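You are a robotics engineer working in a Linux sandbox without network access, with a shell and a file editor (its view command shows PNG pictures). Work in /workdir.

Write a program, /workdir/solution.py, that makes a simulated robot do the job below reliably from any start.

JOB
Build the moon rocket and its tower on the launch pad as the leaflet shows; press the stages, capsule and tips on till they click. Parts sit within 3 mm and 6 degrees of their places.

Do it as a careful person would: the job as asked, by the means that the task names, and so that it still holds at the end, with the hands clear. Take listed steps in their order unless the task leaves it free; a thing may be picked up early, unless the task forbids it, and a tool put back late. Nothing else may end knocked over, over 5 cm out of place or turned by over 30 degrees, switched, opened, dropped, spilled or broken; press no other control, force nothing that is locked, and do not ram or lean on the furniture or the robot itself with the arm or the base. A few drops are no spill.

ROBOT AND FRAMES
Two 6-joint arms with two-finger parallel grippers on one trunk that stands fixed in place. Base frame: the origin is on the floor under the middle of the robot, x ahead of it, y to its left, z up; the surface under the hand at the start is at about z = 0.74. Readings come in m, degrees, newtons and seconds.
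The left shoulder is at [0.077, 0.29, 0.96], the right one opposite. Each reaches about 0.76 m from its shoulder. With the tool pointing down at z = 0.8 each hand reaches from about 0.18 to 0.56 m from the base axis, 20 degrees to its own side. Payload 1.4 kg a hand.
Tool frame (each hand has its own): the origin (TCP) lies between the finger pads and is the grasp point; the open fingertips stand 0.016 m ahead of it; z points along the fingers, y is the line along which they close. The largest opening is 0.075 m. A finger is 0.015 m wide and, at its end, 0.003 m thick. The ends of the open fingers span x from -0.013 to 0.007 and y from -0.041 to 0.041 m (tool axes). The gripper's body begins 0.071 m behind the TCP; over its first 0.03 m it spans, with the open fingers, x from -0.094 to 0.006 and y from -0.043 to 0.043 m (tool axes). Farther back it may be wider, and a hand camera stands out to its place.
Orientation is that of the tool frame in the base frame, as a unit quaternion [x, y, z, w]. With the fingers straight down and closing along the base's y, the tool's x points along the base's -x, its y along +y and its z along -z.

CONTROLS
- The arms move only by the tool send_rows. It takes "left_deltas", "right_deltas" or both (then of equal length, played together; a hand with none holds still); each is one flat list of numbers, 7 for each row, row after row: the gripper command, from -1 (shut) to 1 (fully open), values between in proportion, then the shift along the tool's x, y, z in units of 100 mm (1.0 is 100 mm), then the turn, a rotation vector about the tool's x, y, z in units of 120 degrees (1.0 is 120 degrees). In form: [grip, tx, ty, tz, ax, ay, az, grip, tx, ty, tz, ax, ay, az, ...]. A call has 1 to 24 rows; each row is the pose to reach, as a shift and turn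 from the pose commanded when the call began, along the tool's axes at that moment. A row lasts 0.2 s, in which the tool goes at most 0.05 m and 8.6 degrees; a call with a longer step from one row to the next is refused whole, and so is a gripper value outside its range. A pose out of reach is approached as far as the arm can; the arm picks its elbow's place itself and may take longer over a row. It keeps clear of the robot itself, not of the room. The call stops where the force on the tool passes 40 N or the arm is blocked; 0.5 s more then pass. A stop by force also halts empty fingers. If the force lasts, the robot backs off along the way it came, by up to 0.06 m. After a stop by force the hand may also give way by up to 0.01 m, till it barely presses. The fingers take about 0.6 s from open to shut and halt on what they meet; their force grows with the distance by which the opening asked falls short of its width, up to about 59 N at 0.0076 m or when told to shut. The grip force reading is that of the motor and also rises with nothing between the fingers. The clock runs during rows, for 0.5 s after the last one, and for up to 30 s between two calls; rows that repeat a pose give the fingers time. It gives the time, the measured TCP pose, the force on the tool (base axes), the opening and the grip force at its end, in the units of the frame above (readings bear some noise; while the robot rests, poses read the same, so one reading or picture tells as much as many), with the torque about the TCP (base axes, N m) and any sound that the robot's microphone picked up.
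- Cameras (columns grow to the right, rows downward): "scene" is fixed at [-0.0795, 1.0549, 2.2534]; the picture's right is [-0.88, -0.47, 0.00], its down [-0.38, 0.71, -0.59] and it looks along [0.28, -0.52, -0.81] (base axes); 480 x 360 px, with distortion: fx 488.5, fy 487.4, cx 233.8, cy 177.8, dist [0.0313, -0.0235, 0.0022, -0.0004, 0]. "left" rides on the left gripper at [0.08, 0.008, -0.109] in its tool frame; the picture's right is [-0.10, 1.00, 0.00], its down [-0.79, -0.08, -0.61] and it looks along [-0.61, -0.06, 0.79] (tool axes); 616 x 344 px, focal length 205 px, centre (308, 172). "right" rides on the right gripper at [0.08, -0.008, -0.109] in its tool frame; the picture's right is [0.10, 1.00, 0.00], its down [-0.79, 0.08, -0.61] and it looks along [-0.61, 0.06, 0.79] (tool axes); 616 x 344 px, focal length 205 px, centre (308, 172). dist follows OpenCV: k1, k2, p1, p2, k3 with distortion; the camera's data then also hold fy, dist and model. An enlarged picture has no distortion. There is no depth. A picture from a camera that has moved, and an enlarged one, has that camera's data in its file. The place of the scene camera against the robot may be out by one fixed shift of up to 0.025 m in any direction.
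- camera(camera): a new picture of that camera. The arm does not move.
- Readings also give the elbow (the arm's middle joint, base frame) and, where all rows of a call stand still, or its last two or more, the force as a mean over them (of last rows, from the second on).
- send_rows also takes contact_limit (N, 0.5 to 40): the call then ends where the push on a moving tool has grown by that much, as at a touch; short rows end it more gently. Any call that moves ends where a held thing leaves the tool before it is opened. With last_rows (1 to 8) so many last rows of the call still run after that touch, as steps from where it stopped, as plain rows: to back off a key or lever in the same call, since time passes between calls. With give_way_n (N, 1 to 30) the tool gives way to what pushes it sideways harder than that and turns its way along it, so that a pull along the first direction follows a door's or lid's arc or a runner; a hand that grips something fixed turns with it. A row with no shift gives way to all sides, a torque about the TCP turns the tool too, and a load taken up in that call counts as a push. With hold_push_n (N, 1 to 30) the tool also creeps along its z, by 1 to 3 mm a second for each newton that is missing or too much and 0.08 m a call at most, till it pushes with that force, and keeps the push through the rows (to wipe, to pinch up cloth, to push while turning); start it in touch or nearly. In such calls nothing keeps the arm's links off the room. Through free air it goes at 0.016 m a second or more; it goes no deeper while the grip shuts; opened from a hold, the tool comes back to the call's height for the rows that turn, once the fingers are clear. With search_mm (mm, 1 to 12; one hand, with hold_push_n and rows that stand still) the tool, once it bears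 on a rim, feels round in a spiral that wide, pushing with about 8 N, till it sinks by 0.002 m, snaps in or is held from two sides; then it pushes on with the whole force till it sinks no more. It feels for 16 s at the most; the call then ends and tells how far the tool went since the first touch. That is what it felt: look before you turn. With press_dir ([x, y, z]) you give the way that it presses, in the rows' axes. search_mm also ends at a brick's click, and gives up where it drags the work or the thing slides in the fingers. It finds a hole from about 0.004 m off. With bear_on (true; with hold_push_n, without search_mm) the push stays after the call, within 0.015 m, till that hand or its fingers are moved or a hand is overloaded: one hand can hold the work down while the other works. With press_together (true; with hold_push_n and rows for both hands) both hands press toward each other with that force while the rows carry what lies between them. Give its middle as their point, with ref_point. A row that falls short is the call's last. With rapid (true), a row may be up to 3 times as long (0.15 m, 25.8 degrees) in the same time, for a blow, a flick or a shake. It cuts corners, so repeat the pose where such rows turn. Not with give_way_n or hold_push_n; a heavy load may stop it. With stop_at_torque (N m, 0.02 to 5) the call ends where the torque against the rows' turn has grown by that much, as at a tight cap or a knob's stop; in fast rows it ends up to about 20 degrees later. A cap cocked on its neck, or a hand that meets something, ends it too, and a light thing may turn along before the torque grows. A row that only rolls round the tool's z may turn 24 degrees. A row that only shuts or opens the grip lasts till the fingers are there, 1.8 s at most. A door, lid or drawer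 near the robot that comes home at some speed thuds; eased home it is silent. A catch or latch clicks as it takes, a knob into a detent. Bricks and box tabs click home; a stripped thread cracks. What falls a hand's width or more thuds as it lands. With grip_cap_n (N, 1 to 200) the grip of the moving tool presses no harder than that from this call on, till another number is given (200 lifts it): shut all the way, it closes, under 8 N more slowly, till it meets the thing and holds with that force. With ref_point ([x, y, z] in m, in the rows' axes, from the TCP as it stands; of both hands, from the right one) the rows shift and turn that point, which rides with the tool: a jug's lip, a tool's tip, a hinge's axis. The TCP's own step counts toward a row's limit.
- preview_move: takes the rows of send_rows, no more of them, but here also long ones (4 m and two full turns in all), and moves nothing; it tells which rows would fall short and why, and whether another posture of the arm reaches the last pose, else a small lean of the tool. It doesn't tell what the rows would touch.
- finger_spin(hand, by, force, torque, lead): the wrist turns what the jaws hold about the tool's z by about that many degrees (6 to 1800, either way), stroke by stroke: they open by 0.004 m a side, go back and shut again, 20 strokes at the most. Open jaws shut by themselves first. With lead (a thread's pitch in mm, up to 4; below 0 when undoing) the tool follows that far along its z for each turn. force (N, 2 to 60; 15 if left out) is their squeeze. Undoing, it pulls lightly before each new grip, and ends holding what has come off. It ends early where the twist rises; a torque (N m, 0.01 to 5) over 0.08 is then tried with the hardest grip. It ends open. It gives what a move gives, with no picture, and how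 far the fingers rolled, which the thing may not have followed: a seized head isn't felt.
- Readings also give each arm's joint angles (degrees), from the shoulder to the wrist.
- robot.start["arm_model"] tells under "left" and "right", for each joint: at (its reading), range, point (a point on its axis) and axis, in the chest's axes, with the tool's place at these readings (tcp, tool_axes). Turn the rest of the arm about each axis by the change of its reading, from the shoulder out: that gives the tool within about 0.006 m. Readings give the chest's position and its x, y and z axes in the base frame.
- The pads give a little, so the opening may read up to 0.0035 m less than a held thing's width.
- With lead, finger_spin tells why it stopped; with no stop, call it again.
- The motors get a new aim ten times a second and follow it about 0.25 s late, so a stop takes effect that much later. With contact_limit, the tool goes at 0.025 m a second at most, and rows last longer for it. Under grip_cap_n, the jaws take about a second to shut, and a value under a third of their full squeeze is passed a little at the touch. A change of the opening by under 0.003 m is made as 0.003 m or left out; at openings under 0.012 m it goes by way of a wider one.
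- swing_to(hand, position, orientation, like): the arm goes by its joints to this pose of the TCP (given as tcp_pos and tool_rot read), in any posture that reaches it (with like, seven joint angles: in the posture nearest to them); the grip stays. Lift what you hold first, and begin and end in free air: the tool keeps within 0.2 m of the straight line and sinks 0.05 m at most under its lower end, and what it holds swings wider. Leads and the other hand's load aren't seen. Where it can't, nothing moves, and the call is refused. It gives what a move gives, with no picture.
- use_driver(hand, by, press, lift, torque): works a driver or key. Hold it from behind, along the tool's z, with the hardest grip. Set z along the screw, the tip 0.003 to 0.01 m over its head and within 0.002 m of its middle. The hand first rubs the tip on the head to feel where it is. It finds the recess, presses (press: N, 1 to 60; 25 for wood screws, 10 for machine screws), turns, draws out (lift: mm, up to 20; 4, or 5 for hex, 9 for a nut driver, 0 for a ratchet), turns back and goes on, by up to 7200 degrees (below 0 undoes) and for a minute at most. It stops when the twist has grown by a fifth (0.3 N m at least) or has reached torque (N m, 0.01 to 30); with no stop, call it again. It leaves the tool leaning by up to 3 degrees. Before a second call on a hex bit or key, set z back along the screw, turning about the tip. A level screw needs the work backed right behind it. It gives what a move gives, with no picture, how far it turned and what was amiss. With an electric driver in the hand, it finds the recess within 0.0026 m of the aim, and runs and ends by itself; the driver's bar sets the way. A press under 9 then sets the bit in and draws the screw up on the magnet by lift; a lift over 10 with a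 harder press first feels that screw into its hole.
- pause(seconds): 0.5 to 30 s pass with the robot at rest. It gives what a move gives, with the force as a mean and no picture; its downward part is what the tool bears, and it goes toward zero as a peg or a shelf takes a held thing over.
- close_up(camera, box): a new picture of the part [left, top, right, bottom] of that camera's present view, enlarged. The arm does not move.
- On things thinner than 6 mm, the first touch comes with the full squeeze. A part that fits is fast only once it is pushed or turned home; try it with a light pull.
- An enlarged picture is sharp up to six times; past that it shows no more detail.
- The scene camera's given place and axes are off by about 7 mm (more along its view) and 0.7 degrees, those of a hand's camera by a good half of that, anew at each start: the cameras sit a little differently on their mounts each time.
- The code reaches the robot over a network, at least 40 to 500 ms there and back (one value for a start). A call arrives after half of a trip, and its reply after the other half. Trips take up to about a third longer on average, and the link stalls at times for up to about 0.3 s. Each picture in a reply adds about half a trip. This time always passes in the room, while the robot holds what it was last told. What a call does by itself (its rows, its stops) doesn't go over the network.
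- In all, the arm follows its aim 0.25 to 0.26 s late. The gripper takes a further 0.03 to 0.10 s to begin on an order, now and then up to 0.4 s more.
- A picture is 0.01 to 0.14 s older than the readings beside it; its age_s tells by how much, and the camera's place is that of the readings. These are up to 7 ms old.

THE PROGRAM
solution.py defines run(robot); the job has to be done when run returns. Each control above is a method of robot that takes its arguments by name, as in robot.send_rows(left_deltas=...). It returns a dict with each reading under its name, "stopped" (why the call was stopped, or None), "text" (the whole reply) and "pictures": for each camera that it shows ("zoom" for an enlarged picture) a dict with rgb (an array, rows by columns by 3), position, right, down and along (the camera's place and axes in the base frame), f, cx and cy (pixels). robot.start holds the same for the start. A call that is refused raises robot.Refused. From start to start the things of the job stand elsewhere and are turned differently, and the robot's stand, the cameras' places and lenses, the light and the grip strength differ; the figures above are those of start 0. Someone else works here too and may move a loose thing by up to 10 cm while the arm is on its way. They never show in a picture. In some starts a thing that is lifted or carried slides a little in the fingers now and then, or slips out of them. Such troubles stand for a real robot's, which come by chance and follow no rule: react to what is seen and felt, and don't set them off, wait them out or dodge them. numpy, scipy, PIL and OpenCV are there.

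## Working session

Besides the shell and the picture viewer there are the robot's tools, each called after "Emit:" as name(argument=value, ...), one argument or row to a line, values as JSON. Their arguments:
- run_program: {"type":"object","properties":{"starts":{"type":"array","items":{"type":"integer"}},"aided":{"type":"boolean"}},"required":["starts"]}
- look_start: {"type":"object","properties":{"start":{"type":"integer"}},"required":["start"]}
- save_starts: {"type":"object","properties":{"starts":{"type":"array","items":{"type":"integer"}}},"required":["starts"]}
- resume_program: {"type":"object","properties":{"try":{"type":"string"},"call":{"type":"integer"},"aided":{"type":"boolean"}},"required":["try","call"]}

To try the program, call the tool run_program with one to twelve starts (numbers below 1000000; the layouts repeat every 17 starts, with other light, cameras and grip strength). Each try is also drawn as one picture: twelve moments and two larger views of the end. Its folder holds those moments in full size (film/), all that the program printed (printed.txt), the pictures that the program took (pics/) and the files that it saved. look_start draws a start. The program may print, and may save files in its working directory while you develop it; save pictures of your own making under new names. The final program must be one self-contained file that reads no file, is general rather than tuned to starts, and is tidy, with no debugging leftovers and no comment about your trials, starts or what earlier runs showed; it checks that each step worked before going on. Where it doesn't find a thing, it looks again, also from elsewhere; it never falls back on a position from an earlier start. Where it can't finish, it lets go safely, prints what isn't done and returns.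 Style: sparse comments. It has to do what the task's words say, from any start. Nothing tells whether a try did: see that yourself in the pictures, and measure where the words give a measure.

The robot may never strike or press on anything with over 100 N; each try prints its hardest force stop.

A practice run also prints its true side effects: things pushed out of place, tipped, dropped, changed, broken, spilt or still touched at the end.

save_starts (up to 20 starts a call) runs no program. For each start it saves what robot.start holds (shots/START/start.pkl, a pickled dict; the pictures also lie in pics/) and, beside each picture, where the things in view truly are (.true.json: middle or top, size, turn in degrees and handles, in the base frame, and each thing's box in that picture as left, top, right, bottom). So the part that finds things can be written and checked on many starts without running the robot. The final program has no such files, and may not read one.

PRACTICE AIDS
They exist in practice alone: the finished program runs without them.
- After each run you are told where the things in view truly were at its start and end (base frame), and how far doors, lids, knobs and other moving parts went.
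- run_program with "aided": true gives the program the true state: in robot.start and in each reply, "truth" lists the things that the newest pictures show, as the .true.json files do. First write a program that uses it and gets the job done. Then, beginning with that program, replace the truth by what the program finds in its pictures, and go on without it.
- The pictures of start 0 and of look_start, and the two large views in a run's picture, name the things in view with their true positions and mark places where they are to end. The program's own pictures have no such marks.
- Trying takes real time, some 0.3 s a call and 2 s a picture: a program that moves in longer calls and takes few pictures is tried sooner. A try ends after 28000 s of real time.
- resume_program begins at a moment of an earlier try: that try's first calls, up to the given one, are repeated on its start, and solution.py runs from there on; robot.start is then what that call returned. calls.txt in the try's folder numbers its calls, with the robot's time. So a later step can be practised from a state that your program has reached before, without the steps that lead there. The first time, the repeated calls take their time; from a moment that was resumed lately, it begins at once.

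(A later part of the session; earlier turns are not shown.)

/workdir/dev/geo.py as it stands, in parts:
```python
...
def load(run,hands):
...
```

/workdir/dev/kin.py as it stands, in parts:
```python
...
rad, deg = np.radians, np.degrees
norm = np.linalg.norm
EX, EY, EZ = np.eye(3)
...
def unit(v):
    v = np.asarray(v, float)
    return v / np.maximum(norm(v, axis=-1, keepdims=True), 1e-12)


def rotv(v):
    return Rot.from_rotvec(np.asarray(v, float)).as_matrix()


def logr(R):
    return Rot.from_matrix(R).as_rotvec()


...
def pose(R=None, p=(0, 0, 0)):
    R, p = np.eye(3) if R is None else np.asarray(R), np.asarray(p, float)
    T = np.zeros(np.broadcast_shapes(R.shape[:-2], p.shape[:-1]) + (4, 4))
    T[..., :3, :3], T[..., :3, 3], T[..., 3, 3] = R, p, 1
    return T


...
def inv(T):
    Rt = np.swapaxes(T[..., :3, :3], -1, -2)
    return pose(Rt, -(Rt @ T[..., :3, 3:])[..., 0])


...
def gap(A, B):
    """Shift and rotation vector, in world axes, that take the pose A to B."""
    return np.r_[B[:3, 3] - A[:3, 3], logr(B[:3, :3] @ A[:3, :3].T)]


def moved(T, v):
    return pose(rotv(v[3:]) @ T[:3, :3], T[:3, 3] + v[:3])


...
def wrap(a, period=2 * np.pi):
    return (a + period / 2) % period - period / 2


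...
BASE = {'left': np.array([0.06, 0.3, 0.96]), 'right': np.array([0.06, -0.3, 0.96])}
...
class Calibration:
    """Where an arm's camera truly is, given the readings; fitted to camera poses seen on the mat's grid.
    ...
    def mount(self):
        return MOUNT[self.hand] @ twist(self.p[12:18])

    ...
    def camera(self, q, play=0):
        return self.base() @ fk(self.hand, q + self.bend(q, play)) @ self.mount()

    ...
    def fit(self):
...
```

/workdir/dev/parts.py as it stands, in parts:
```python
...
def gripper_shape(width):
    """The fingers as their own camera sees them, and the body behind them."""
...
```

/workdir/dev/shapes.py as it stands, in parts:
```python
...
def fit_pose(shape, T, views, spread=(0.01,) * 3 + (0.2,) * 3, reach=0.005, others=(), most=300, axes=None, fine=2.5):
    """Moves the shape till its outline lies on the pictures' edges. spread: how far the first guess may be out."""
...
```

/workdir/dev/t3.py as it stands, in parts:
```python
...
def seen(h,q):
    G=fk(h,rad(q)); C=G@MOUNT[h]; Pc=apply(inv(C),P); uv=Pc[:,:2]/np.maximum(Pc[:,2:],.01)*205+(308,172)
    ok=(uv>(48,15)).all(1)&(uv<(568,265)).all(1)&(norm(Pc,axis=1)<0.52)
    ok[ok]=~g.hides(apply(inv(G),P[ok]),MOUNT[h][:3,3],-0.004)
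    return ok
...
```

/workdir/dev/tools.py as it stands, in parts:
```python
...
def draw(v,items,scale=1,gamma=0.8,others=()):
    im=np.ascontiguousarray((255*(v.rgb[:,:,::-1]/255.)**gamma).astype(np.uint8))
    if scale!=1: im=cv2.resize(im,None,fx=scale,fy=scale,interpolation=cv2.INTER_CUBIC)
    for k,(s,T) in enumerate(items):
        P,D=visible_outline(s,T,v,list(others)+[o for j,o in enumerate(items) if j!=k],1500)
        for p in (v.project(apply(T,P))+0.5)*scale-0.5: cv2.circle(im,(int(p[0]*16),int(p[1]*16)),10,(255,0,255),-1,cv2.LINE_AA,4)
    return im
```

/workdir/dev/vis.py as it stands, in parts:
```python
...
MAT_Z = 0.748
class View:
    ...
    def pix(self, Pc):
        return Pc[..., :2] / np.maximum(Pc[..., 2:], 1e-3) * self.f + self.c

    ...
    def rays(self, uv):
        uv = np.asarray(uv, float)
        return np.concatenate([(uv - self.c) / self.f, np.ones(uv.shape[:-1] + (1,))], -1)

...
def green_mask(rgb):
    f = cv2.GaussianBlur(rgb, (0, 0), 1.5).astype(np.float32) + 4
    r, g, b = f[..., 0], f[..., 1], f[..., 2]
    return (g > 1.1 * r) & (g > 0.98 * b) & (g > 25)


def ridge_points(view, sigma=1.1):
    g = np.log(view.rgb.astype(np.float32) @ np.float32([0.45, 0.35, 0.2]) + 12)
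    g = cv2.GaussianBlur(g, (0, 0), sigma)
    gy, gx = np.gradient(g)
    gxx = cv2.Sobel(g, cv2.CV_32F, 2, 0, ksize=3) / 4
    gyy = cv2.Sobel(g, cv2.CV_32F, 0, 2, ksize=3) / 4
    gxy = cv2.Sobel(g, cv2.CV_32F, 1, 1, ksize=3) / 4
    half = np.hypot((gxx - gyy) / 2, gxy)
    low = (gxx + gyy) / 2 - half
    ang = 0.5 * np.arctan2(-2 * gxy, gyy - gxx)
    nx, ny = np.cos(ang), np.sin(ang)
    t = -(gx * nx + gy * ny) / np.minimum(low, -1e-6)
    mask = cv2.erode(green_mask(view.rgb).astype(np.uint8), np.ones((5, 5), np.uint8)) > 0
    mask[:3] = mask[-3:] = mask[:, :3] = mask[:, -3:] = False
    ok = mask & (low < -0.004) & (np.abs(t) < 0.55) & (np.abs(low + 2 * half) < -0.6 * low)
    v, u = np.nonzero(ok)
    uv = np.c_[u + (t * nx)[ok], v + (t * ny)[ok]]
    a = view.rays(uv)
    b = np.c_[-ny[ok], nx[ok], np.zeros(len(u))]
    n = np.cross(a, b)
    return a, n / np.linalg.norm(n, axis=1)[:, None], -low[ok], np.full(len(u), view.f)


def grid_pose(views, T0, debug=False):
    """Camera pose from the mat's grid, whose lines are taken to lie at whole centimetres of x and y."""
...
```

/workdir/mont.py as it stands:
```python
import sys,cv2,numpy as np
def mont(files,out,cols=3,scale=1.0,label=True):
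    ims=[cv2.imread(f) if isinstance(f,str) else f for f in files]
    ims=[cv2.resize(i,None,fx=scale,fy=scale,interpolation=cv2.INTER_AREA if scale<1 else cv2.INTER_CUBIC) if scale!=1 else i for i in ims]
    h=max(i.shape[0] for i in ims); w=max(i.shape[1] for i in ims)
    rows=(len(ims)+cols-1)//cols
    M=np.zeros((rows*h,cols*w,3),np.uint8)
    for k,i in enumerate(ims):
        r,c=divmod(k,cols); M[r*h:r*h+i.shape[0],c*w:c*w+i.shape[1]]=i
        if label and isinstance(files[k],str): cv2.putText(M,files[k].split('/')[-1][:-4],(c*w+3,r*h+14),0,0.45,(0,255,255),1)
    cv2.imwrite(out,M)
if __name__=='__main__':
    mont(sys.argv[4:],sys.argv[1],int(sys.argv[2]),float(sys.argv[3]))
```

Emit:
run_program(
  starts=[9,10,11,12,13,14,15,16],
)

```text
start 9: the program ran to its end; ended at 85 s after 63 calls; force stops 0; side effects: none; picture: runs/014_start9/film.png
truly, at the start (base frame, m): launch pad middle [0.499, 0.189, 0.764], turned 175.0 degrees; tail unit middle [0.298, 0.194, 0.772], turned 152.0 degrees; tail fin middle [0.353, 0.437, 0.775], turned -88.0 degrees; short booster pair middle [0.42, 0.348, 0.816], turned 162.0 degrees; tail fin middle [0.351, 0.512, 0.775], turned -88.0 degrees; short booster pair middle [0.406, 0.56, 0.816], turned -11.0 degrees; booster yoke middle [0.345, -0.034, 0.755], turned 14.0 degrees; launch tower middle [0.557, 0.008, 0.833], turned -88.0 degrees; first stage middle [0.538, 0.545, 0.77], turned 176.0 degrees; red booster tip middle [0.265, 0.01, 0.751], turned 81.0 degrees; red booster tip middle [0.381, -0.258, 0.751], turned 150.0 degrees; red booster tip middle [0.432, -0.041, 0.759], turned -35.0 degrees; red booster tip middle [0.33, 0.107, 0.759], turned 145.0 degrees; second stage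 middle [0.503, -0.202, 0.768], turned 163.0 degrees; crew capsule middle [0.61, -0.053, 0.765], turned 97.0 degrees; nose spike middle [0.542, -0.069, 0.755], turned -28.0 degrees
truly, at the end (base frame, m): launch pad middle [0.499, 0.189, 0.764], turned 175.0 degrees; tail unit middle [0.298, 0.194, 0.772], turned 152.0 degrees; tail fin middle [0.353, 0.437, 0.775], turned -88.0 degrees; short booster pair middle [0.42, 0.348, 0.816], turned 162.0 degrees; tail fin middle [0.351, 0.512, 0.775], turned -88.0 degrees; short booster pair middle [0.406, 0.56, 0.816], turned -11.0 degrees; booster yoke middle [0.345, -0.034, 0.755], turned 14.0 degrees; launch tower middle [0.557, 0.008, 0.833], turned -88.0 degrees; first stage middle [0.538, 0.545, 0.77], turned 176.0 degrees; red booster tip middle [0.265, 0.01, 0.751], turned 81.0 degrees; red booster tip middle [0.381, -0.258, 0.751], turned 150.0 degrees; red booster tip middle [0.432, -0.041, 0.759], turned -35.0 degrees; red booster tip middle [0.33, 0.107, 0.759], turned 145.0 degrees; second stage middle [0.503, -0.202, 0.768], turned 163.0 degrees; crew capsule middle [0.61, -0.053, 0.765], turned 97.0 degrees; nose spike middle [0.542, -0.069, 0.755], turned -28.0 degrees

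start 10: the program ran to its end; ended at 62 s after 63 calls; force stops 0; side effects: none; picture: runs/014_start10/film.png
truly, at the start (base frame, m): launch pad middle [0.402, 0.106, 0.764], turned -13.0 degrees; tail unit middle [0.282, 0.392, 0.769], turned 9.0 degrees; tail fin middle [0.366, 0.358, 0.775], turned -90.0 degrees; short booster pair middle [0.56, 0.287, 0.816], turned 79.0 degrees; tail fin middle [0.365, 0.433, 0.775], turned -90.0 degrees; short booster pair middle [0.589, 0.403, 0.816], turned -89.0 degrees; booster yoke middle [0.425, -0.088, 0.755], turned -101.0 degrees; launch tower middle [0.559, -0.075, 0.833], turned -90.0 degrees; first stage middle [0.478, 0.481, 0.77], turned 93.0 degrees; red booster tip middle [0.305, -0.066, 0.759], turned 173.0 degrees; red booster tip middle [0.357, -0.279, 0.759], turned 141.0 degrees; red booster tip middle [0.55, -0.286, 0.759], turned -103.0 degrees; red booster tip middle [0.5, -0.118, 0.759], turned -64.0 degrees; second stage middle [0.592, 0.168, 0.768], turned -116.0 degrees; crew capsule middle [0.585, -0.197, 0.765], turned -5.0 degrees; nose spike middle [0.56, 0.017, 0.755], turned 134.0 degrees
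truly, at the end (base frame, m): launch pad middle [0.402, 0.106, 0.764], turned -13.0 degrees; tail unit middle [0.282, 0.392, 0.769], turned 9.0 degrees; tail fin middle [0.366, 0.358, 0.775], turned -90.0 degrees; short booster pair middle [0.56, 0.287, 0.816], turned 79.0 degrees; tail fin middle [0.365, 0.433, 0.775], turned -90.0 degrees; short booster pair middle [0.589, 0.403, 0.816], turned -89.0 degrees; booster yoke middle [0.425, -0.088, 0.755], turned -101.0 degrees; launch tower middle [0.559, -0.075, 0.833], turned -90.0 degrees; first stage middle [0.478, 0.481, 0.77], turned 93.0 degrees; red booster tip middle [0.305, -0.066, 0.759], turned 173.0 degrees; red booster tip middle [0.357, -0.279, 0.759], turned 141.0 degrees; red booster tip middle [0.55, -0.286, 0.759], turned -103.0 degrees; red booster tip middle [0.5, -0.118, 0.759], turned -64.0 degrees; second stage middle [0.592, 0.168, 0.768], turned -116.0 degrees; crew capsule middle [0.585, -0.197, 0.765], turned -5.0 degrees; nose spike middle [0.56, 0.017, 0.755], turned 134.0 degrees

start 11: the program ran to its end; ended at 72 s after 63 calls; force stops 0; side effects: none; picture: runs/014_start11/film.png
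truly, at the start (base frame, m): launch pad middle [0.488, 0.153, 0.764], turned -91.0 degrees; tail unit middle [0.336, 0.255, 0.772], turned -133.0 degrees; tail fin middle [0.372, 0.36, 0.775], turned -90.0 degrees; short booster pair middle [0.557, 0.307, 0.816], turned 23.0 degrees; tail fin middle [0.372, 0.435, 0.775], turned -90.0 degrees; short booster pair middle [0.416, 0.512, 0.808], turned 89.0 degrees; booster yoke middle [0.318, 0.04, 0.755], turned -149.0 degrees; launch tower middle [0.562, -0.075, 0.833], turned -90.0 degrees; first stage middle [0.505, 0.484, 0.77], turned -77.0 degrees; red booster tip middle [0.331, -0.087, 0.759], turned -137.0 degrees; red booster tip middle [0.356, -0.147, 0.759], turned 80.0 degrees; red booster tip middle [0.455, -0.282, 0.759], turned -12.0 degrees; red booster tip middle [0.573, -0.142, 0.759], turned 110.0 degrees; second stage middle [0.522, -0.212, 0.768], turned 139.0 degrees; crew capsule middle [0.439, -0.134, 0.765], turned 169.0 degrees; nose spike middle [0.512, -0.094, 0.755], turned 16.0 degrees
truly, at the end (base frame, m): launch pad middle [0.488, 0.153, 0.764], turned -91.0 degrees; tail unit middle [0.336, 0.255, 0.772], turned -133.0 degrees; tail fin middle [0.372, 0.36, 0.775], turned -90.0 degrees; short booster pair middle [0.557, 0.307, 0.816], turned 23.0 degrees; tail fin middle [0.372, 0.435, 0.775], turned -90.0 degrees; short booster pair middle [0.416, 0.512, 0.808], turned 89.0 degrees; booster yoke middle [0.318, 0.04, 0.755], turned -149.0 degrees; launch tower middle [0.562, -0.075, 0.833], turned -90.0 degrees; first stage middle [0.505, 0.484, 0.77], turned -77.0 degrees; red booster tip middle [0.331, -0.087, 0.759], turned -137.0 degrees; red booster tip middle [0.356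, -0.147, 0.759], turned 80.0 degrees; red booster tip middle [0.455, -0.282, 0.759], turned -12.0 degrees; red booster tip middle [0.573, -0.142, 0.759], turned 110.0 degrees; second stage middle [0.522, -0.212, 0.768], turned 139.0 degrees; crew capsule middle [0.439, -0.134, 0.765], turned 169.0 degrees; nose spike middle [0.512, -0.094, 0.755], turned 16.0 degrees

start 12: the program ran to its end; ended at 67 s after 63 calls; force stops 0; side effects: none; picture: runs/014_start12/film.png
truly, at the start (base frame, m): launch pad middle [0.492, 0.19, 0.764], turned -7.0 degrees; tail unit middle [0.335, 0.143, 0.769], turned -13.0 degrees; tail fin middle [0.422, 0.46, 0.775], turned -90.0 degrees; short booster pair middle [0.397, 0.424, 0.816], turned -84.0 degrees; tail fin middle [0.422, 0.535, 0.775], turned -90.0 degrees; short booster pair middle [0.618, 0.471, 0.816], turned -46.0 degrees; booster yoke middle [0.351, 0.007, 0.755], turned -165.0 degrees; launch tower middle [0.612, 0.025, 0.833], turned -90.0 degrees; first stage middle [0.592, 0.567, 0.77], turned -8.0 degrees; red booster tip middle [0.629, -0.029, 0.759], turned 92.0 degrees; red booster tip middle [0.631, -0.157, 0.759], turned -58.0 degrees; red booster tip middle [0.503, -0.015, 0.759], turned 71.0 degrees; red booster tip middle [0.5, -0.273, 0.751], turned -125.0 degrees; second stage middle [0.559, 0.035, 0.768], turned -85.0 degrees; crew capsule middle [0.639, 0.11, 0.765], turned 55.0 degrees; nose spike middle [0.431, -0.039, 0.755], turned 112.0 degrees
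truly, at the end (base frame, m): launch pad middle [0.492, 0.19, 0.764], turned -7.0 degrees; tail unit middle [0.335, 0.143, 0.769], turned -13.0 degrees; tail fin middle [0.422, 0.46, 0.775], turned -90.0 degrees; short booster pair middle [0.397, 0.424, 0.816], turned -84.0 degrees; tail fin middle [0.422, 0.535, 0.775], turned -90.0 degrees; short booster pair middle [0.618, 0.471, 0.816], turned -46.0 degrees; booster yoke middle [0.351, 0.007, 0.755], turned -165.0 degrees; launch tower middle [0.612, 0.025, 0.833], turned -90.0 degrees; first stage middle [0.592, 0.567, 0.77], turned -8.0 degrees; red booster tip middle [0.629, -0.029, 0.759], turned 92.0 degrees; red booster tip middle [0.631, -0.157, 0.759], turned -58.0 degrees; red booster tip middle [0.503, -0.015, 0.759], turned 71.0 degrees; red booster tip middle [0.5, -0.273, 0.751], turned -125.0 degrees; second stage middle [0.559, 0.035, 0.768], turned -85.0 degrees; crew capsule middle [0.639, 0.11, 0.765], turned 55.0 degrees; nose spike middle [0.431, -0.039, 0.755], turned 112.0 degrees

start 13: the program ran to its end; ended at 58 s after 63 calls; force stops 0; side effects: none; picture: runs/014_start13/film.png
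truly, at the start (base frame, m): launch pad middle [0.474, 0.193, 0.763], turned -175.0 degrees; tail unit middle [0.475, 0.348, 0.772], turned -124.0 degrees; tail fin middle [0.48, 0.399, 0.775], turned -90.0 degrees; short booster pair middle [0.566, 0.322, 0.816], turned -17.0 degrees; tail fin middle [0.48, 0.474, 0.775], turned -90.0 degrees; short booster pair middle [0.636, 0.424, 0.816], turned 56.0 degrees; booster yoke middle [0.447, -0.081, 0.755], turned -5.0 degrees; launch tower middle [0.669, -0.036, 0.833], turned -90.0 degrees; first stage middle [0.634, 0.482, 0.77], turned -90.0 degrees; red booster tip middle [0.486, -0.241, 0.759], turned -86.0 degrees; red booster tip middle [0.716, -0.149, 0.759], turned 67.0 degrees; red booster tip middle [0.58, 0.029, 0.759], turned 95.0 degrees; red booster tip middle [0.396, -0.178, 0.753], turned -153.0 degrees; second stage middle [0.43, -0.276, 0.763], turned -66.0 degrees; crew capsule middle [0.707, 0.023, 0.765], turned -11.0 degrees; nose spike middle [0.698, -0.102, 0.755], turned 37.0 degrees
truly, at the end (base frame, m): launch pad middle [0.474, 0.193, 0.763], turned -175.0 degrees; tail unit middle [0.475, 0.348, 0.772], turned -124.0 degrees; tail fin middle [0.48, 0.399, 0.775], turned -90.0 degrees; tail fin middle [0.48, 0.474, 0.775], turned -90.0 degrees; short booster pair middle [0.636, 0.424, 0.816], turned 56.0 degrees; booster yoke middle [0.447, -0.081, 0.755], turned -5.0 degrees; launch tower middle [0.669, -0.036, 0.833], turned -90.0 degrees; first stage middle [0.634, 0.482, 0.77], turned -90.0 degrees; red booster tip middle [0.486, -0.241, 0.759], turned -86.0 degrees; red booster tip middle [0.716, -0.149, 0.759], turned 67.0 degrees; red booster tip middle [0.58, 0.029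, 0.759], turned 95.0 degrees; red booster tip middle [0.396, -0.178, 0.753], turned -153.0 degrees; second stage middle [0.43, -0.276, 0.763], turned -66.0 degrees; crew capsule middle [0.707, 0.023, 0.765], turned -11.0 degrees; nose spike middle [0.698, -0.102, 0.755], turned 37.0 degrees

start 14: the program ran to its end; ended at 63 s after 63 calls; force stops 0; side effects: none; picture: runs/014_start14/film.png
truly, at the start (base frame, m): launch pad middle [0.422, 0.2, 0.764], turned -90.0 degrees; tail unit middle [0.27, 0.085, 0.772], turned 6.0 degrees; tail fin middle [0.322, 0.46, 0.775], turned -90.0 degrees; short booster pair middle [0.53, 0.252, 0.816], turned -16.0 degrees; tail fin middle [0.322, 0.535, 0.775], turned -90.0 degrees; short booster pair middle [0.54, 0.476, 0.816], turned 3.0 degrees; booster yoke middle [0.549, -0.164, 0.755], turned 102.0 degrees; launch tower middle [0.512, 0.025, 0.833], turned -90.0 degrees; first stage middle [0.42, 0.509, 0.77], turned 108.0 degrees; red booster tip middle [0.636, -0.019, 0.751], turned 75.0 degrees; red booster tip middle [0.434, -0.174, 0.759], turned -84.0 degrees; red booster tip middle [0.52, 0.108, 0.759], turned -144.0 degrees; red booster tip middle [0.292, -0.071, 0.759], turned -127.0 degrees; second stage middle [0.466, 0.328, 0.768], turned -82.0 degrees; crew capsule middle [0.313, -0.135, 0.765], turned 34.0 degrees; nose spike middle [0.569, 0.01, 0.755], turned -85.0 degrees
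truly, at the end (base frame, m): launch pad middle [0.422, 0.2, 0.764], turned -90.0 degrees; tail unit middle [0.27, 0.085, 0.772], turned 6.0 degrees; tail fin middle [0.322, 0.46, 0.775], turned -90.0 degrees; short booster pair middle [0.53, 0.252, 0.816], turned -16.0 degrees; tail fin middle [0.322, 0.535, 0.775], turned -90.0 degrees; short booster pair middle [0.54, 0.476, 0.816], turned 3.0 degrees; booster yoke middle [0.549, -0.164, 0.755], turned 102.0 degrees; launch tower middle [0.512, 0.025, 0.833], turned -90.0 degrees; first stage middle [0.42, 0.509, 0.77], turned 108.0 degrees; red booster tip middle [0.636, -0.019, 0.751], turned 75.0 degrees; red booster tip middle [0.434, -0.174, 0.759], turned -84.0 degrees; red booster tip middle [0.52, 0.108, 0.759], turned -144.0 degrees; red booster tip middle [0.292, -0.071, 0.759], turned -127.0 degrees; second stage middle [0.466, 0.328, 0.768], turned -82.0 degrees; crew capsule middle [0.313, -0.135, 0.765], turned 34.0 degrees; nose spike middle [0.569, 0.01, 0.755], turned -85.0 degrees

start 15: the program ran to its end; ended at 72 s after 63 calls; force stops 0; side effects: none; picture: runs/014_start15/film.png
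truly, at the start (base frame, m): launch pad middle [0.394, 0.022, 0.764], turned 169.0 degrees; tail unit middle [0.58, 0.066, 0.772], turned 59.0 degrees; tail fin middle [0.372, 0.31, 0.775], turned -90.0 degrees; short booster pair middle [0.336, 0.26, 0.816], turned -166.0 degrees; tail fin middle [0.372, 0.385, 0.775], turned -90.0 degrees; short booster pair middle [0.555, 0.548, 0.752], turned 156.0 degrees; booster yoke middle [0.344, -0.142, 0.755], turned -48.0 degrees; launch tower middle [0.562, -0.125, 0.833], turned -90.0 degrees; first stage middle [0.488, 0.299, 0.77], turned 79.0 degrees; red booster tip middle [0.493, -0.319, 0.759], turned -98.0 degrees; red booster tip middle [0.611, -0.193, 0.759], turned 14.0 degrees; red booster tip middle [0.511, -0.113, 0.759], turned 122.0 degrees; red booster tip middle [0.315, -0.249, 0.759], turned -14.0 degrees; second stage middle [0.586, 0.148, 0.768], turned 30.0 degrees; crew capsule middle [0.602, -0.25, 0.765], turned 18.0 degrees; nose spike middle [0.509, -0.362, 0.747], turned -41.0 degrees
truly, at the end (base frame, m): launch pad middle [0.394, 0.022, 0.764], turned 169.0 degrees; tail unit middle [0.58, 0.066, 0.772], turned 59.0 degrees; tail fin middle [0.372, 0.31, 0.775], turned -90.0 degrees; short booster pair middle [0.336, 0.26, 0.816], turned -166.0 degrees; tail fin middle [0.372, 0.385, 0.775], turned -90.0 degrees; short booster pair middle [0.555, 0.548, 0.752], turned 156.0 degrees; booster yoke middle [0.344, -0.142, 0.755], turned -48.0 degrees; launch tower middle [0.562, -0.125, 0.833], turned -90.0 degrees; first stage middle [0.488, 0.299, 0.77], turned 79.0 degrees; red booster tip middle [0.493, -0.319, 0.759], turned -98.0 degrees; red booster tip middle [0.611, -0.193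, 0.759], turned 14.0 degrees; red booster tip middle [0.511, -0.113, 0.759], turned 122.0 degrees; red booster tip middle [0.315, -0.249, 0.759], turned -14.0 degrees; second stage middle [0.586, 0.148, 0.768], turned 30.0 degrees; crew capsule middle [0.602, -0.25, 0.765], turned 18.0 degrees; nose spike middle [0.509, -0.362, 0.747], turned -41.0 degrees

start 16: the program ran to its end; ended at 92 s after 63 calls; force stops 0; side effects: none; picture: runs/014_start16/film.png
truly, at the start (base frame, m): launch pad middle [0.547, 0.084, 0.764], turned -143.0 degrees; tail unit middle [0.656, 0.251, 0.772], turned -92.0 degrees; tail fin middle [0.422, 0.31, 0.775], turned -90.0 degrees; short booster pair middle [0.375, 0.143, 0.816], turned -55.0 degrees; tail fin middle [0.422, 0.385, 0.775], turned -90.0 degrees; short booster pair middle [0.644, 0.386, 0.816], turned -35.0 degrees; booster yoke middle [0.344, -0.11, 0.754], turned -99.0 degrees; launch tower middle [0.612, -0.125, 0.833], turned -90.0 degrees; first stage middle [0.496, 0.313, 0.77], turned 162.0 degrees; red booster tip middle [0.368, 0.007, 0.759], turned -174.0 degrees; red booster tip middle [0.44, -0.186, 0.759], turned -58.0 degrees; red booster tip middle [0.538, -0.302, 0.759], turned 1.0 degrees; red booster tip middle [0.401, -0.235, 0.759], turned -149.0 degrees; second stage middle [0.622, -0.206, 0.768], turned -8.0 degrees; crew capsule middle [0.558, -0.365, 0.761], turned 113.0 degrees; nose spike middle [0.555, -0.238, 0.755], turned 5.0 degrees
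truly, at the end (base frame, m): launch pad middle [0.547, 0.084, 0.764], turned -143.0 degrees; tail unit middle [0.656, 0.251, 0.772], turned -92.0 degrees; tail fin middle [0.422, 0.31, 0.775], turned -90.0 degrees; short booster pair middle [0.375, 0.143, 0.816], turned -55.0 degrees; tail fin middle [0.422, 0.385, 0.775], turned -90.0 degrees; short booster pair middle [0.644, 0.386, 0.816], turned -35.0 degrees; booster yoke middle [0.344, -0.11, 0.754], turned -99.0 degrees; launch tower middle [0.612, -0.125, 0.833], turned -90.0 degrees; first stage middle [0.496, 0.313, 0.77], turned 162.0 degrees; red booster tip middle [0.368, 0.007, 0.759], turned -174.0 degrees; red booster tip middle [0.44, -0.186, 0.759], turned -58.0 degrees; red booster tip middle [0.538, -0.302, 0.759], turned 1.0 degrees; red booster tip middle [0.401, -0.235, 0.759], turned -149.0 degrees; second stage middle [0.622, -0.206, 0.768], turned -8.0 degrees; crew capsule middle [0.558, -0.365, 0.761], turned 113.0 degrees; nose spike middle [0.555, -0.238, 0.755], turned 5.0 degrees
```

```bash
cd /workdir/dev; rm -f survey.pkl fing.pkl; df -h /workdir | tail -1; cat > t2.py <<'E'
from tools import *
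from arm import *
import json,warnings,glob
for s in range(17):
    L=pickle.load(open(glob.glob(f'../runs/01[34]_start{s}/log.pkl')[0],'rb')); cals={}
    txt=''
    for h in BASE:
        cal=cals[h]=Calibration(h); xs=[x for x in L if x['h']==h]
        for rep in range(2):
          for x in xs:
            if 'G' in x: continue
            o=grid_pose(x['views'],cal.camera(x['q'],x['play']))
            txt+=' none' if o is None else ' %2d'%(100*o[1]['share'])+('' if o[1]['contrast'][0]>2 else '?')
            if o and o[1]['share']>0.7:
                T=o[0]; T[0,3]-=0.01*o[1]['phase'][0]; x['G']=T; cal.seen.append((x['q'],x['play'],T,0.05)); cal.fit()
        E=[]
        for x in xs:
            C=cal.camera(x['q'],x['play'])
            if 'G' in x: e=gap(C,x['G']); e[:2]=wrap(e[:2],0.01); E.append(e); C=moved(C,e)
            for v in x['views']: v.T=C
        txt+=' [%.1f %.2f] |'%(np.abs(E)[:,:3].max()*1e3,deg(np.abs(E)[:,3:].max()))
    print(s,txt)
    pickle.dump((L,cals),open(f'/tmp/sv{s}.pkl','wb'))
E
python3 t2.py
```

```text
/dev/vda        252G  3.5G   78G   5% /
0  93 97 95 97 96 95 [0.8 0.07] | 30? 97 97 91 95 93 32? [0.3 0.05] |
1  91 94 87 93 95 90 [0.4 0.09] | 93 97 97 94 93 91 [0.4 0.05] |
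2  94 96 91 95 98 94 [0.4 0.14] | 96 97 97 93 96 94 [0.4 0.07] |
3  94 97 92 96 97 94 [0.5 0.12] | 93 95 95 90 91 94 [0.3 0.05] |
4  91 98 33 97 97 94 34? [0.7 0.08] | 95 96 95 95 94 94 [0.5 0.13] |
5  93 96 93 95 97 94 [0.6 0.14] | 94 97 98 33 95 87 33 [0.2 0.05] |
6  90 97 93 96 97 95 [0.8 0.34] | 95 96 98 92 94 89 [0.6 0.11] |
7  89 96 83 90 93 89 [0.5 0.13] | 95 96 97 95 97 96 [0.6 0.08] |
8  93 97 25 95 98 93 34 [0.3 0.04] | 96 96 97 94 97 95 [0.3 0.07] |
9  93 97 92 95 97 94 [0.4 0.11] | 95 97 96 91 94 87 [0.5 0.06] |
10  86 93 84 38? 91 85 38? [0.6 0.07] | 94 95 96 93 91 92 [0.4 0.08] |
11  89 95 87 91 94 90 [0.4 0.08] | 95 96? 97 94 96 94 [0.3 0.06] |
12  93 98 94 96 97 86 [1.5 0.17] | 36? 96 96 88 96 44 94 44 [0.4 0.05] |
13  88 97 91 95 95 93 [0.5 0.07] | 37? 96 92 89 95 90 38? [0.4 0.07] |
14  94 96 94 95 96 96 [0.4 0.07] | 91 96 98 90 95 85 [0.6 0.08] |
15  92 97 87 97 97 93 [0.5 0.09] | 95 96 96 95 96 95 [0.5 0.08] |
16  91 97 89 96 97 92 [0.4 0.08] | 96 97 98 95 97 95 [0.7 0.11] |
```

```bash
cd /workdir/dev; cat > t3.py <<'E'
from tools import *
from arm import *
ims=[]
for s in (0,5,10,13):
    L,cals=pickle.load(open(f'/tmp/sv{s}.pkl','rb'))
    for x in L:
        if 'G' in x: continue
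        T0=x['views'][0].T; o=grid_pose(x['views'],T0); print(s,(gap(T0,o[0])*[1e3,1e3,1e3,57,57,57]))
        for v in x['views']:
            im=np.ascontiguousarray(v.rgb[:,:,::-1]); a,n,p,f=ridge_points(v); uv=np.round(v.pix(a)).astype(int).clip(0,(615,343)); im[uv[:,1],uv[:,0]]=(255,0,255); ims.append(im)
mont(ims,'../pics/a.png',4,0.6)
E
python3 t3.py
```

```text
0 [  1.5   -3.08  20.35 -10.56   1.75   0.01]
5 [ -1.27   0.53 -33.43  12.54   2.25   1.75]
10 [  1.21   4.36 -47.29  -4.68 -20.41  -2.22]
13 [  4.66   3.67  -8.38 -10.09  -4.56  -0.35]
```

View /workdir/pics/a.png

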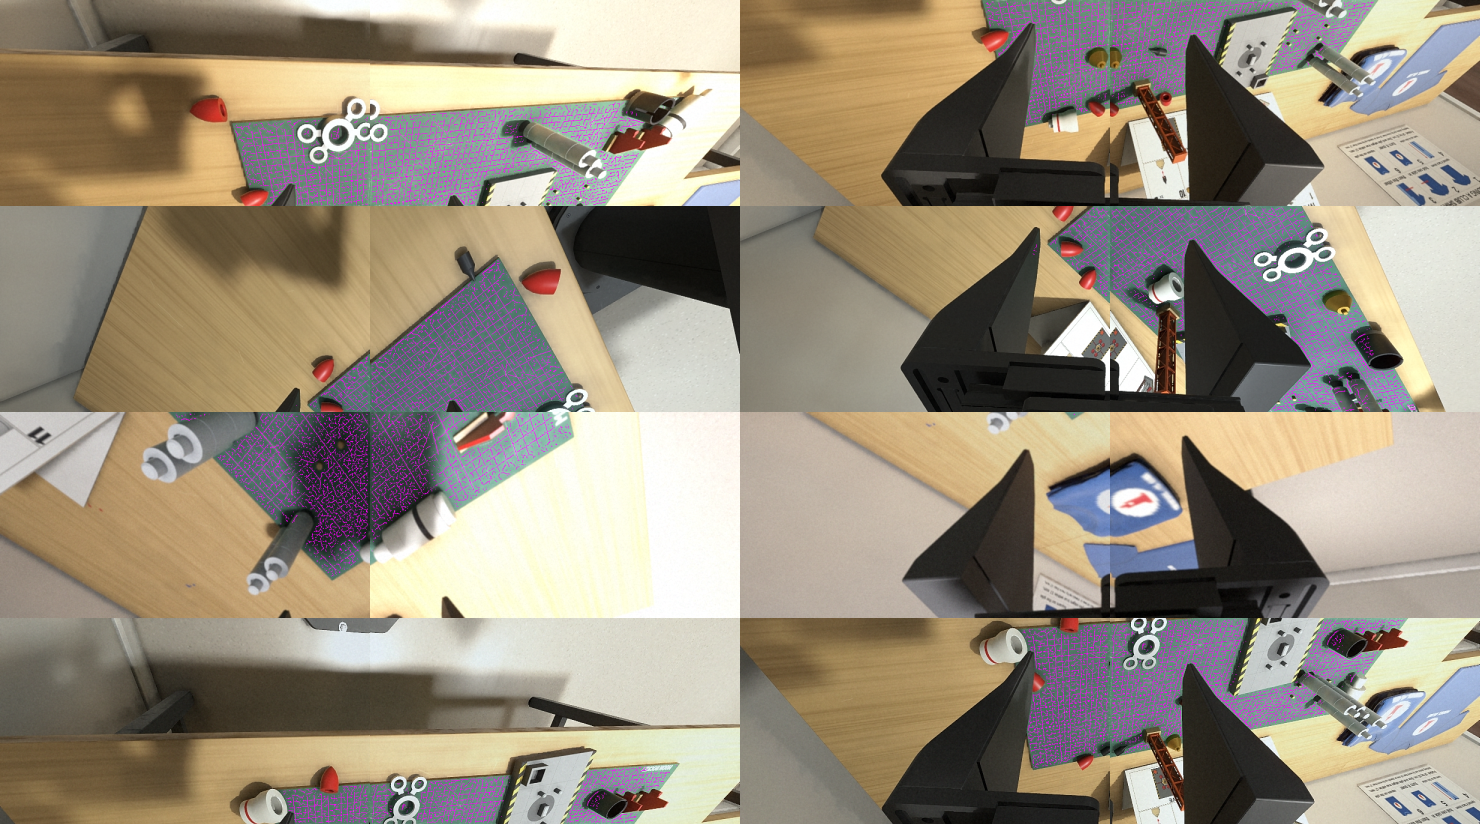

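```bash
cd /workdir/dev; python3 - <<'E'
s=open('vis.py').read()
s=s[:s.index('def ridge_points')]+'''def ridge_points(view):
    """Rays through the thin bright lines on the mat, the planes that hold those lines, and their strength."""
    g = cv2.GaussianBlur(np.log(view.rgb.astype(np.float32) @ np.float32([0.45, 0.35, 0.2]) + 30), (0, 0), 1.1)
    gy, gx = np.gradient(g)
    gxx, gyy, gxy = (cv2.Sobel(g, cv2.CV_32F, *order, ksize=3) / 4 for order in ((2, 0), (0, 2), (1, 1)))
    half = np.hypot((gxx - gyy) / 2, gxy)
    low = (gxx + gyy) / 2 - half
    angle = 0.5 * np.arctan2(-2 * gxy, gyy - gxx)
    nx, ny = np.cos(angle), np.sin(angle)
    t = -(gx * nx + gy * ny) / np.minimum(low, -1e-6)
    mask = cv2.erode(green_mask(view.rgb).astype(np.uint8), np.ones((5, 5), np.uint8), borderValue=0) > 0
    ok = mask & (low < -0.003) & (np.abs(t) < 0.55) & (np.abs(low + 2 * half) < -0.6 * low)
    v, u = np.nonzero(ok)
    ray = view.rays(np.c_[u + (t * nx)[ok], v + (t * ny)[ok]])
    return ray, unit(np.cross(ray, np.c_[-ny[ok], nx[ok], 0 * u])), -low[ok], np.full(len(u), view.f)


def grid_pose(views, T0):
    """The camera's pose from the mat's grid: a line at every cm, a heavy one at every 5 cm of x. Also x's period."""
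    ray, normal, power, f = (np.concatenate(x) for x in zip(*map(ridge_points, views)))
    steep = -unit(ray @ T0[:3, :3].T)[:, 2]
    keep = np.nonzero((steep > 0.2) & (0.01 * f * steep ** 2 * norm(ray, axis=1) > 4 * (T0[2, 3] - MAT_Z)))[0]
    if len(keep) < 600:
        return None
    luck = np.minimum(power[keep], np.percentile(power[keep], 60)) * np.random.default_rng(0).random(len(keep))
    keep = keep[np.argsort(-luck)[:9000]]
    ray, normal, power, f = ray[keep], normal[keep], power[keep], f[keep]
    weight = np.minimum(power / np.median(power), 3)
    for trust in (0.03, 0.003, 0.0003):
        R = T0[:3, :3]
        for scale in (0.15, 0.12, 0.1, 0.08, 0.06, 0.05, 0.04, 0.04):
            n = normal @ R.T
            axis = (np.abs(n[:, 0]) < np.abs(n[:, 1])).astype(int)
            along = np.eye(3)[1 - axis]
            e, J = (n * along).sum(1), np.cross(n, along)
            w = weight / (1 + (e / scale) ** 2) ** 2
            w /= w.sum()
            R = rotv(np.linalg.solve((J.T * w) @ J + trust * np.eye(3), trust * logr(T0[:3, :3] @ R.T) - J.T @ (w * e))) @ R
        ok = np.abs(e) < 0.15
        if min((axis[ok] == 0).sum(), (axis[ok] == 1).sum()) > 150:
            found = lay_grid(pose(R, T0[:3, 3]), ray[ok], axis[ok], weight[ok], f[ok], power[ok])
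            if found and norm(gap(T0, found[0])[3:]) < rad(10):
                return found
    return None


def lay_grid(T0, ray, axis, weight, f, power):
    R, p, each = T0[:3, :3], T0[:3, 3], np.arange(len(ray))
    d = ray @ R.T
    flat, height = d[:, :2] / np.maximum(-d[:, 2:], 0.05), p[2] - MAT_Z
    sample = flat[::max(1, len(flat) // 150)]
    near = np.exp(-((flat - sample[:, None]) ** 2).sum(2) * (height / 0.06) ** 2) * weight / (1 + (flat ** 2).sum(1))
    centre = sample[np.argmax(np.minimum(near @ (axis == 0), near @ (axis == 1)))]
    far = norm(flat - centre, axis=1) * height
    close = far < 0.11
    heights = np.maximum(height + np.arange(-0.035, 0.035, 0.001), 0.02)
    wave = np.exp(2j * np.pi * heights[:, None] * (flat - centre)[each, axis][close] / 0.01 - (far[close] / 0.055) ** 2) * weight[close]
    sums = np.stack([wave[:, axis[close] == k].sum(1) for k in (0, 1)], 1)
    best = np.argmax(np.abs(sums).sum(1))
    p = np.r_[p[:2] + wrap(-np.angle(sums[best]) / (2 * np.pi) * 0.01 - p[:2] - centre * heights[best], 0.01), MAT_Z + heights[best]]
    for reach in (0.05, 0.05, 0.06, 0.08, 0.1, 0.13, 0.17, 0.22, 0.3, 1, 1, 1):
        d = ray @ R.T
        d[:, 2] = np.minimum(d[:, 2], -0.05)
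        s = (MAT_Z - p[2]) / d[:, 2]
        x = (p + d * s[:, None])[each, axis]
        e = wrap(x, 0.01)
        g = np.eye(3)[axis] - EZ * (d[each, axis] / d[:, 2])[:, None]
        J = np.c_[g, np.cross(d * s[:, None], g)]
        pixel = norm(g, axis=1) * np.maximum(s, 0.01) / f
        sigma = np.minimum(0.0015, pixel * 0.7 + (0.0006 if reach < 1 else 0.00005))
        w = weight * (far < reach) / (1 + (e / sigma) ** 2) ** 2 / pixel ** 2
        H = (J.T * w) @ J + np.diag([1e2] * 3 + [1e3] * 3)
        step = -np.linalg.solve(H, J.T @ (w * e))
        p, R = p + step[:3], rotv(step[3:]) @ R
    hit = np.abs(e) < np.minimum(0.001, pixel + 0.0001)
    if np.average(hit, weights=weight) < 0.7 or np.diag(np.linalg.inv(H))[3:].max() > rad(0.1) ** 2:
        return None
    mass = np.bincount(np.round(x / 0.01).astype(int) % 5, power * hit * (axis == 0), 5)
    p[0] -= 0.01 * np.argmax(mass)
    return pose(R, p), 0.05 if mass.max() > 2 * np.sort(mass)[-2] else 0.01
'''
open('vis.py','w').write(s)
E
cat > t2.py <<'E'
from tools import *
from arm import *
import json,warnings,glob
for s in range(17):
    L=pickle.load(open(glob.glob(f'../runs/01[34]_start{s}/log.pkl')[0],'rb')); cals={}
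    txt='';t0=time.time()
    for h in BASE:
        cal=cals[h]=Calibration(h); xs=[x for x in L if x['h']==h]
        for rep in range(2):
          for x in xs:
            if 'G' in x: continue
            o=grid_pose(x['views'],cal.camera(x['q'],x['play']))
            txt+=' none' if o is None else ' %d'%(100*o[1])
            if o and (o[1]>0.02 or cal.seen):
                x['G']=o[0]; cal.seen.append((x['q'],x['play'],*o)); cal.fit()
        E=[]
        for x in xs:
            C=cal.camera(x['q'],x['play'])
            if 'G' in x: e=gap(C,x['G']); e[:2]=wrap(e[:2],0.01); E.append(e); C=moved(C,e)
            for v in x['views']: v.T=C
        txt+=' [%.1f %.2f] |'%(np.abs(E)[:,:3].max()*1e3,deg(np.abs(E)[:,3:].max()))
    print(s,txt,'%.1f'%(time.time()-t0))
    pickle.dump((L,cals),open(f'/tmp/sv{s}.pkl','wb'))
E
python3 t2.py
```

```text
0  5 5 5 5 5 5 [0.8 0.07] | none 5 5 5 5 5 5 [2.1 0.36] | 1.0
1  5 5 5 5 5 5 [0.4 0.07] | 5 5 5 5 5 5 [0.3 0.04] | 0.8
2  5 5 5 5 5 5 [0.4 0.13] | 5 5 5 5 5 5 [0.4 0.08] | 0.8
3  5 5 5 5 5 5 [0.5 0.12] | 5 5 5 5 5 5 [0.3 0.04] | 0.8
4  5 5 5 5 5 5 [0.8 0.13] | 5 5 5 5 5 5 [0.5 0.12] | 0.8
5  5 5 5 5 5 5 [0.6 0.14] | 5 5 5 5 5 5 [0.2 0.09] | 0.9
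6  5 5 5 5 5 5 [0.8 0.34] | 5 5 5 5 5 5 [0.5 0.11] | 0.9
7  5 5 5 5 5 5 [0.6 0.13] | 5 5 5 5 5 5 [0.6 0.08] | 0.8
8  5 5 5 5 5 5 [0.2 0.11] | 5 5 5 5 5 5 [0.2 0.07] | 0.9
9  5 5 5 5 5 5 [0.4 0.11] | 5 5 5 5 5 5 [0.5 0.06] | 0.8
10  5 5 5 5 5 5 [0.6 0.07] | 5 5 5 5 5 5 [0.4 0.08] | 0.7
11  5 5 5 5 5 5 [0.3 0.08] | 5 1 5 5 5 5 [0.3 0.06] | 0.8
12  5 5 5 5 5 5 [1.5 0.18] | 5 5 5 5 5 5 [0.4 0.07] | 0.8
13  5 5 5 5 5 5 [0.5 0.07] | 5 5 5 5 5 5 [0.4 0.09] | 0.8
14  5 5 5 5 5 5 [0.4 0.06] | 5 5 5 5 5 5 [0.6 0.08] | 0.9
15  5 5 5 5 5 5 [0.5 0.08] | 5 5 5 5 5 5 [0.5 0.08] | 0.9
16  5 5 5 5 5 5 [0.4 0.08] | 5 5 5 5 5 5 [0.7 0.12] | 0.9
```

```bash
cd /workdir/dev; cat > t3.py <<'E'
from tools import *
from arm import *
import copy
ims=[]
for s in range(0,17,1):
    L,cals=pickle.load(open(f'/tmp/sv{s}.pkl','rb'))
    for h in BASE:
        vs=[]
        for x in L:
            if x['h']==h:
                for v in x['views']: v=copy.copy(v); v.T=np.eye(4); vs.append(v)
        g=gripper_shape(0.0749); t0=time.time()
        f=fit_pose(g,inv(MOUNT[h]),vs,(0.004,)*3+(0.012,)*3,0.009)
        f2=fit_pose(g,inv(MOUNT[h]),vs[:12],(0.004,)*3+(0.012,)*3,0.009)
        k=[1e3,1e3,1e3,57,57,57]
        if s<9: print(s,h,'%.2f'%f.score,gap(MOUNT[h],inv(f.T))*k,gap(MOUNT[h],cals[h].mount())*k,gap(f.T,f2.T)[:3]*1e3,'%.1f'%(time.time()-t0))
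        if s in (3,7) : ims+=[draw(v,[(g,f.T)]) for v in vs[4:8]]
mont(ims,'../pics/a.png',4,0.7)
E
python3 t3.py
```

```text
0 left 0.82 [-1.04  1.95  4.02 -0.27  0.14 -0.31] [-0.66  3.19  4.03 -0.03 -0.05  0.15] [-0.06 -0.1   0.12] 0.3
0 right 0.81 [-4.52 -2.57  0.71 -0.35  0.42  0.22] [-4.44 -1.95 -0.05 -0.54  0.49  0.52] [-0.03 -0.09  0.06] 0.4
1 left 0.74 [-0.09 -2.51  4.76 -0.4   0.26 -0.35] [ 0.31 -0.45  4.51 -0.4   0.04  0.61] [-0.11 -0.17  0.13] 0.2
1 right 0.82 [-4.17  1.89  6.4   0.3  -0.13 -0.31] [-3.12  2.4   5.07  0.15 -0.31  0.05] [-0.02 -0.07  0.08] 0.2
2 left 0.86 [-2.84 -1.22  4.04  0.14  0.11 -0.06] [-2.53 -1.39  5.08  0.26 -0.03 -0.14] [ 0.01 -0.07  0.09] 0.2
2 right 0.78 [-6.51  2.23  5.18  0.25  0.09 -0.2 ] [-5.72  1.8   4.06  0.08 -0.1  -0.45] [-0.02 -0.13  0.09] 0.2
3 left 0.81 [-2.27  1.26  1.48 -0.24  0.45 -0.3 ] [-1.66  1.53  0.74 -0.06  0.27 -0.18] [-0.06 -0.11  0.11] 0.2
3 right 0.87 [ 3.22  0.52 -6.74  0.41  0.29 -0.03] [ 3.55 -0.56 -6.19  0.2   0.19 -0.3 ] [ 0.03 -0.04 -0.01] 0.2
4 left 0.85 [-5.14 -3.21  4.6   0.07  0.19 -0.19] [-4.45 -2.77  3.54  0.04  0.03  0.02] [-0.03 -0.04  0.05] 0.2
4 right 0.86 [ 0.79 -0.58 -0.76 -0.01  0.33  0.3 ] [ 1.36 -1.16 -0.97 -0.1   0.2   0.  ] [ 0.06 -0.06 -0.02] 0.2
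5 left 0.84 [-4.69 -2.64  4.63 -0.26  0.19 -0.01] [-4.48 -1.14  4.11 -0.25  0.14  0.73] [ 0.   -0.09  0.12] 0.2
5 right 0.86 [-0.62 -2.6  -4.35  0.28 -0.27  0.02] [ 0.24 -2.19 -5.36  0.02 -0.36  0.26] [ 0.03 -0.04 -0.01] 0.2
6 left 0.81 [-1.14 -1.97  2.59  0.24 -0.14 -0.01] [-0.31 -1.45  1.48  0.32 -0.34  0.3 ] [-0.02 -0.12  0.08] 0.2
6 right 0.87 [ 2.59 -0.31  0.37  0.12  0.11  0.13] [ 3.29 -0.73 -0.28 -0.01 -0.04 -0.17] [ 0.06 -0.08  0.04] 0.2
7 left 0.79 [ 0.98 -1.58  5.32 -0.2   0.39  0.03] [ 1.4  -0.69  5.32 -0.02  0.2   0.28] [ 0.02 -0.15  0.22] 0.2
7 right 0.85 [-2.23  4.26  4.18 -0.12 -0.03 -0.11] [-1.66  3.66  3.52 -0.28 -0.09 -0.43] [-0.03 -0.08  0.09] 0.2
8 left 0.88 [-1.52 -3.59  1.7  -0.16  0.06 -0.11] [-0.93 -2.65  1.92 -0.16 -0.07  0.26] [-0.03 -0.01 -0.01] 0.2
8 right 0.86 [ 1.73 -3.56 -3.4   0.58  0.26 -0.04] [ 2.27 -3.63 -3.8   0.28  0.18  0.1 ] [ 0.05 -0.04 -0.05] 0.2
```

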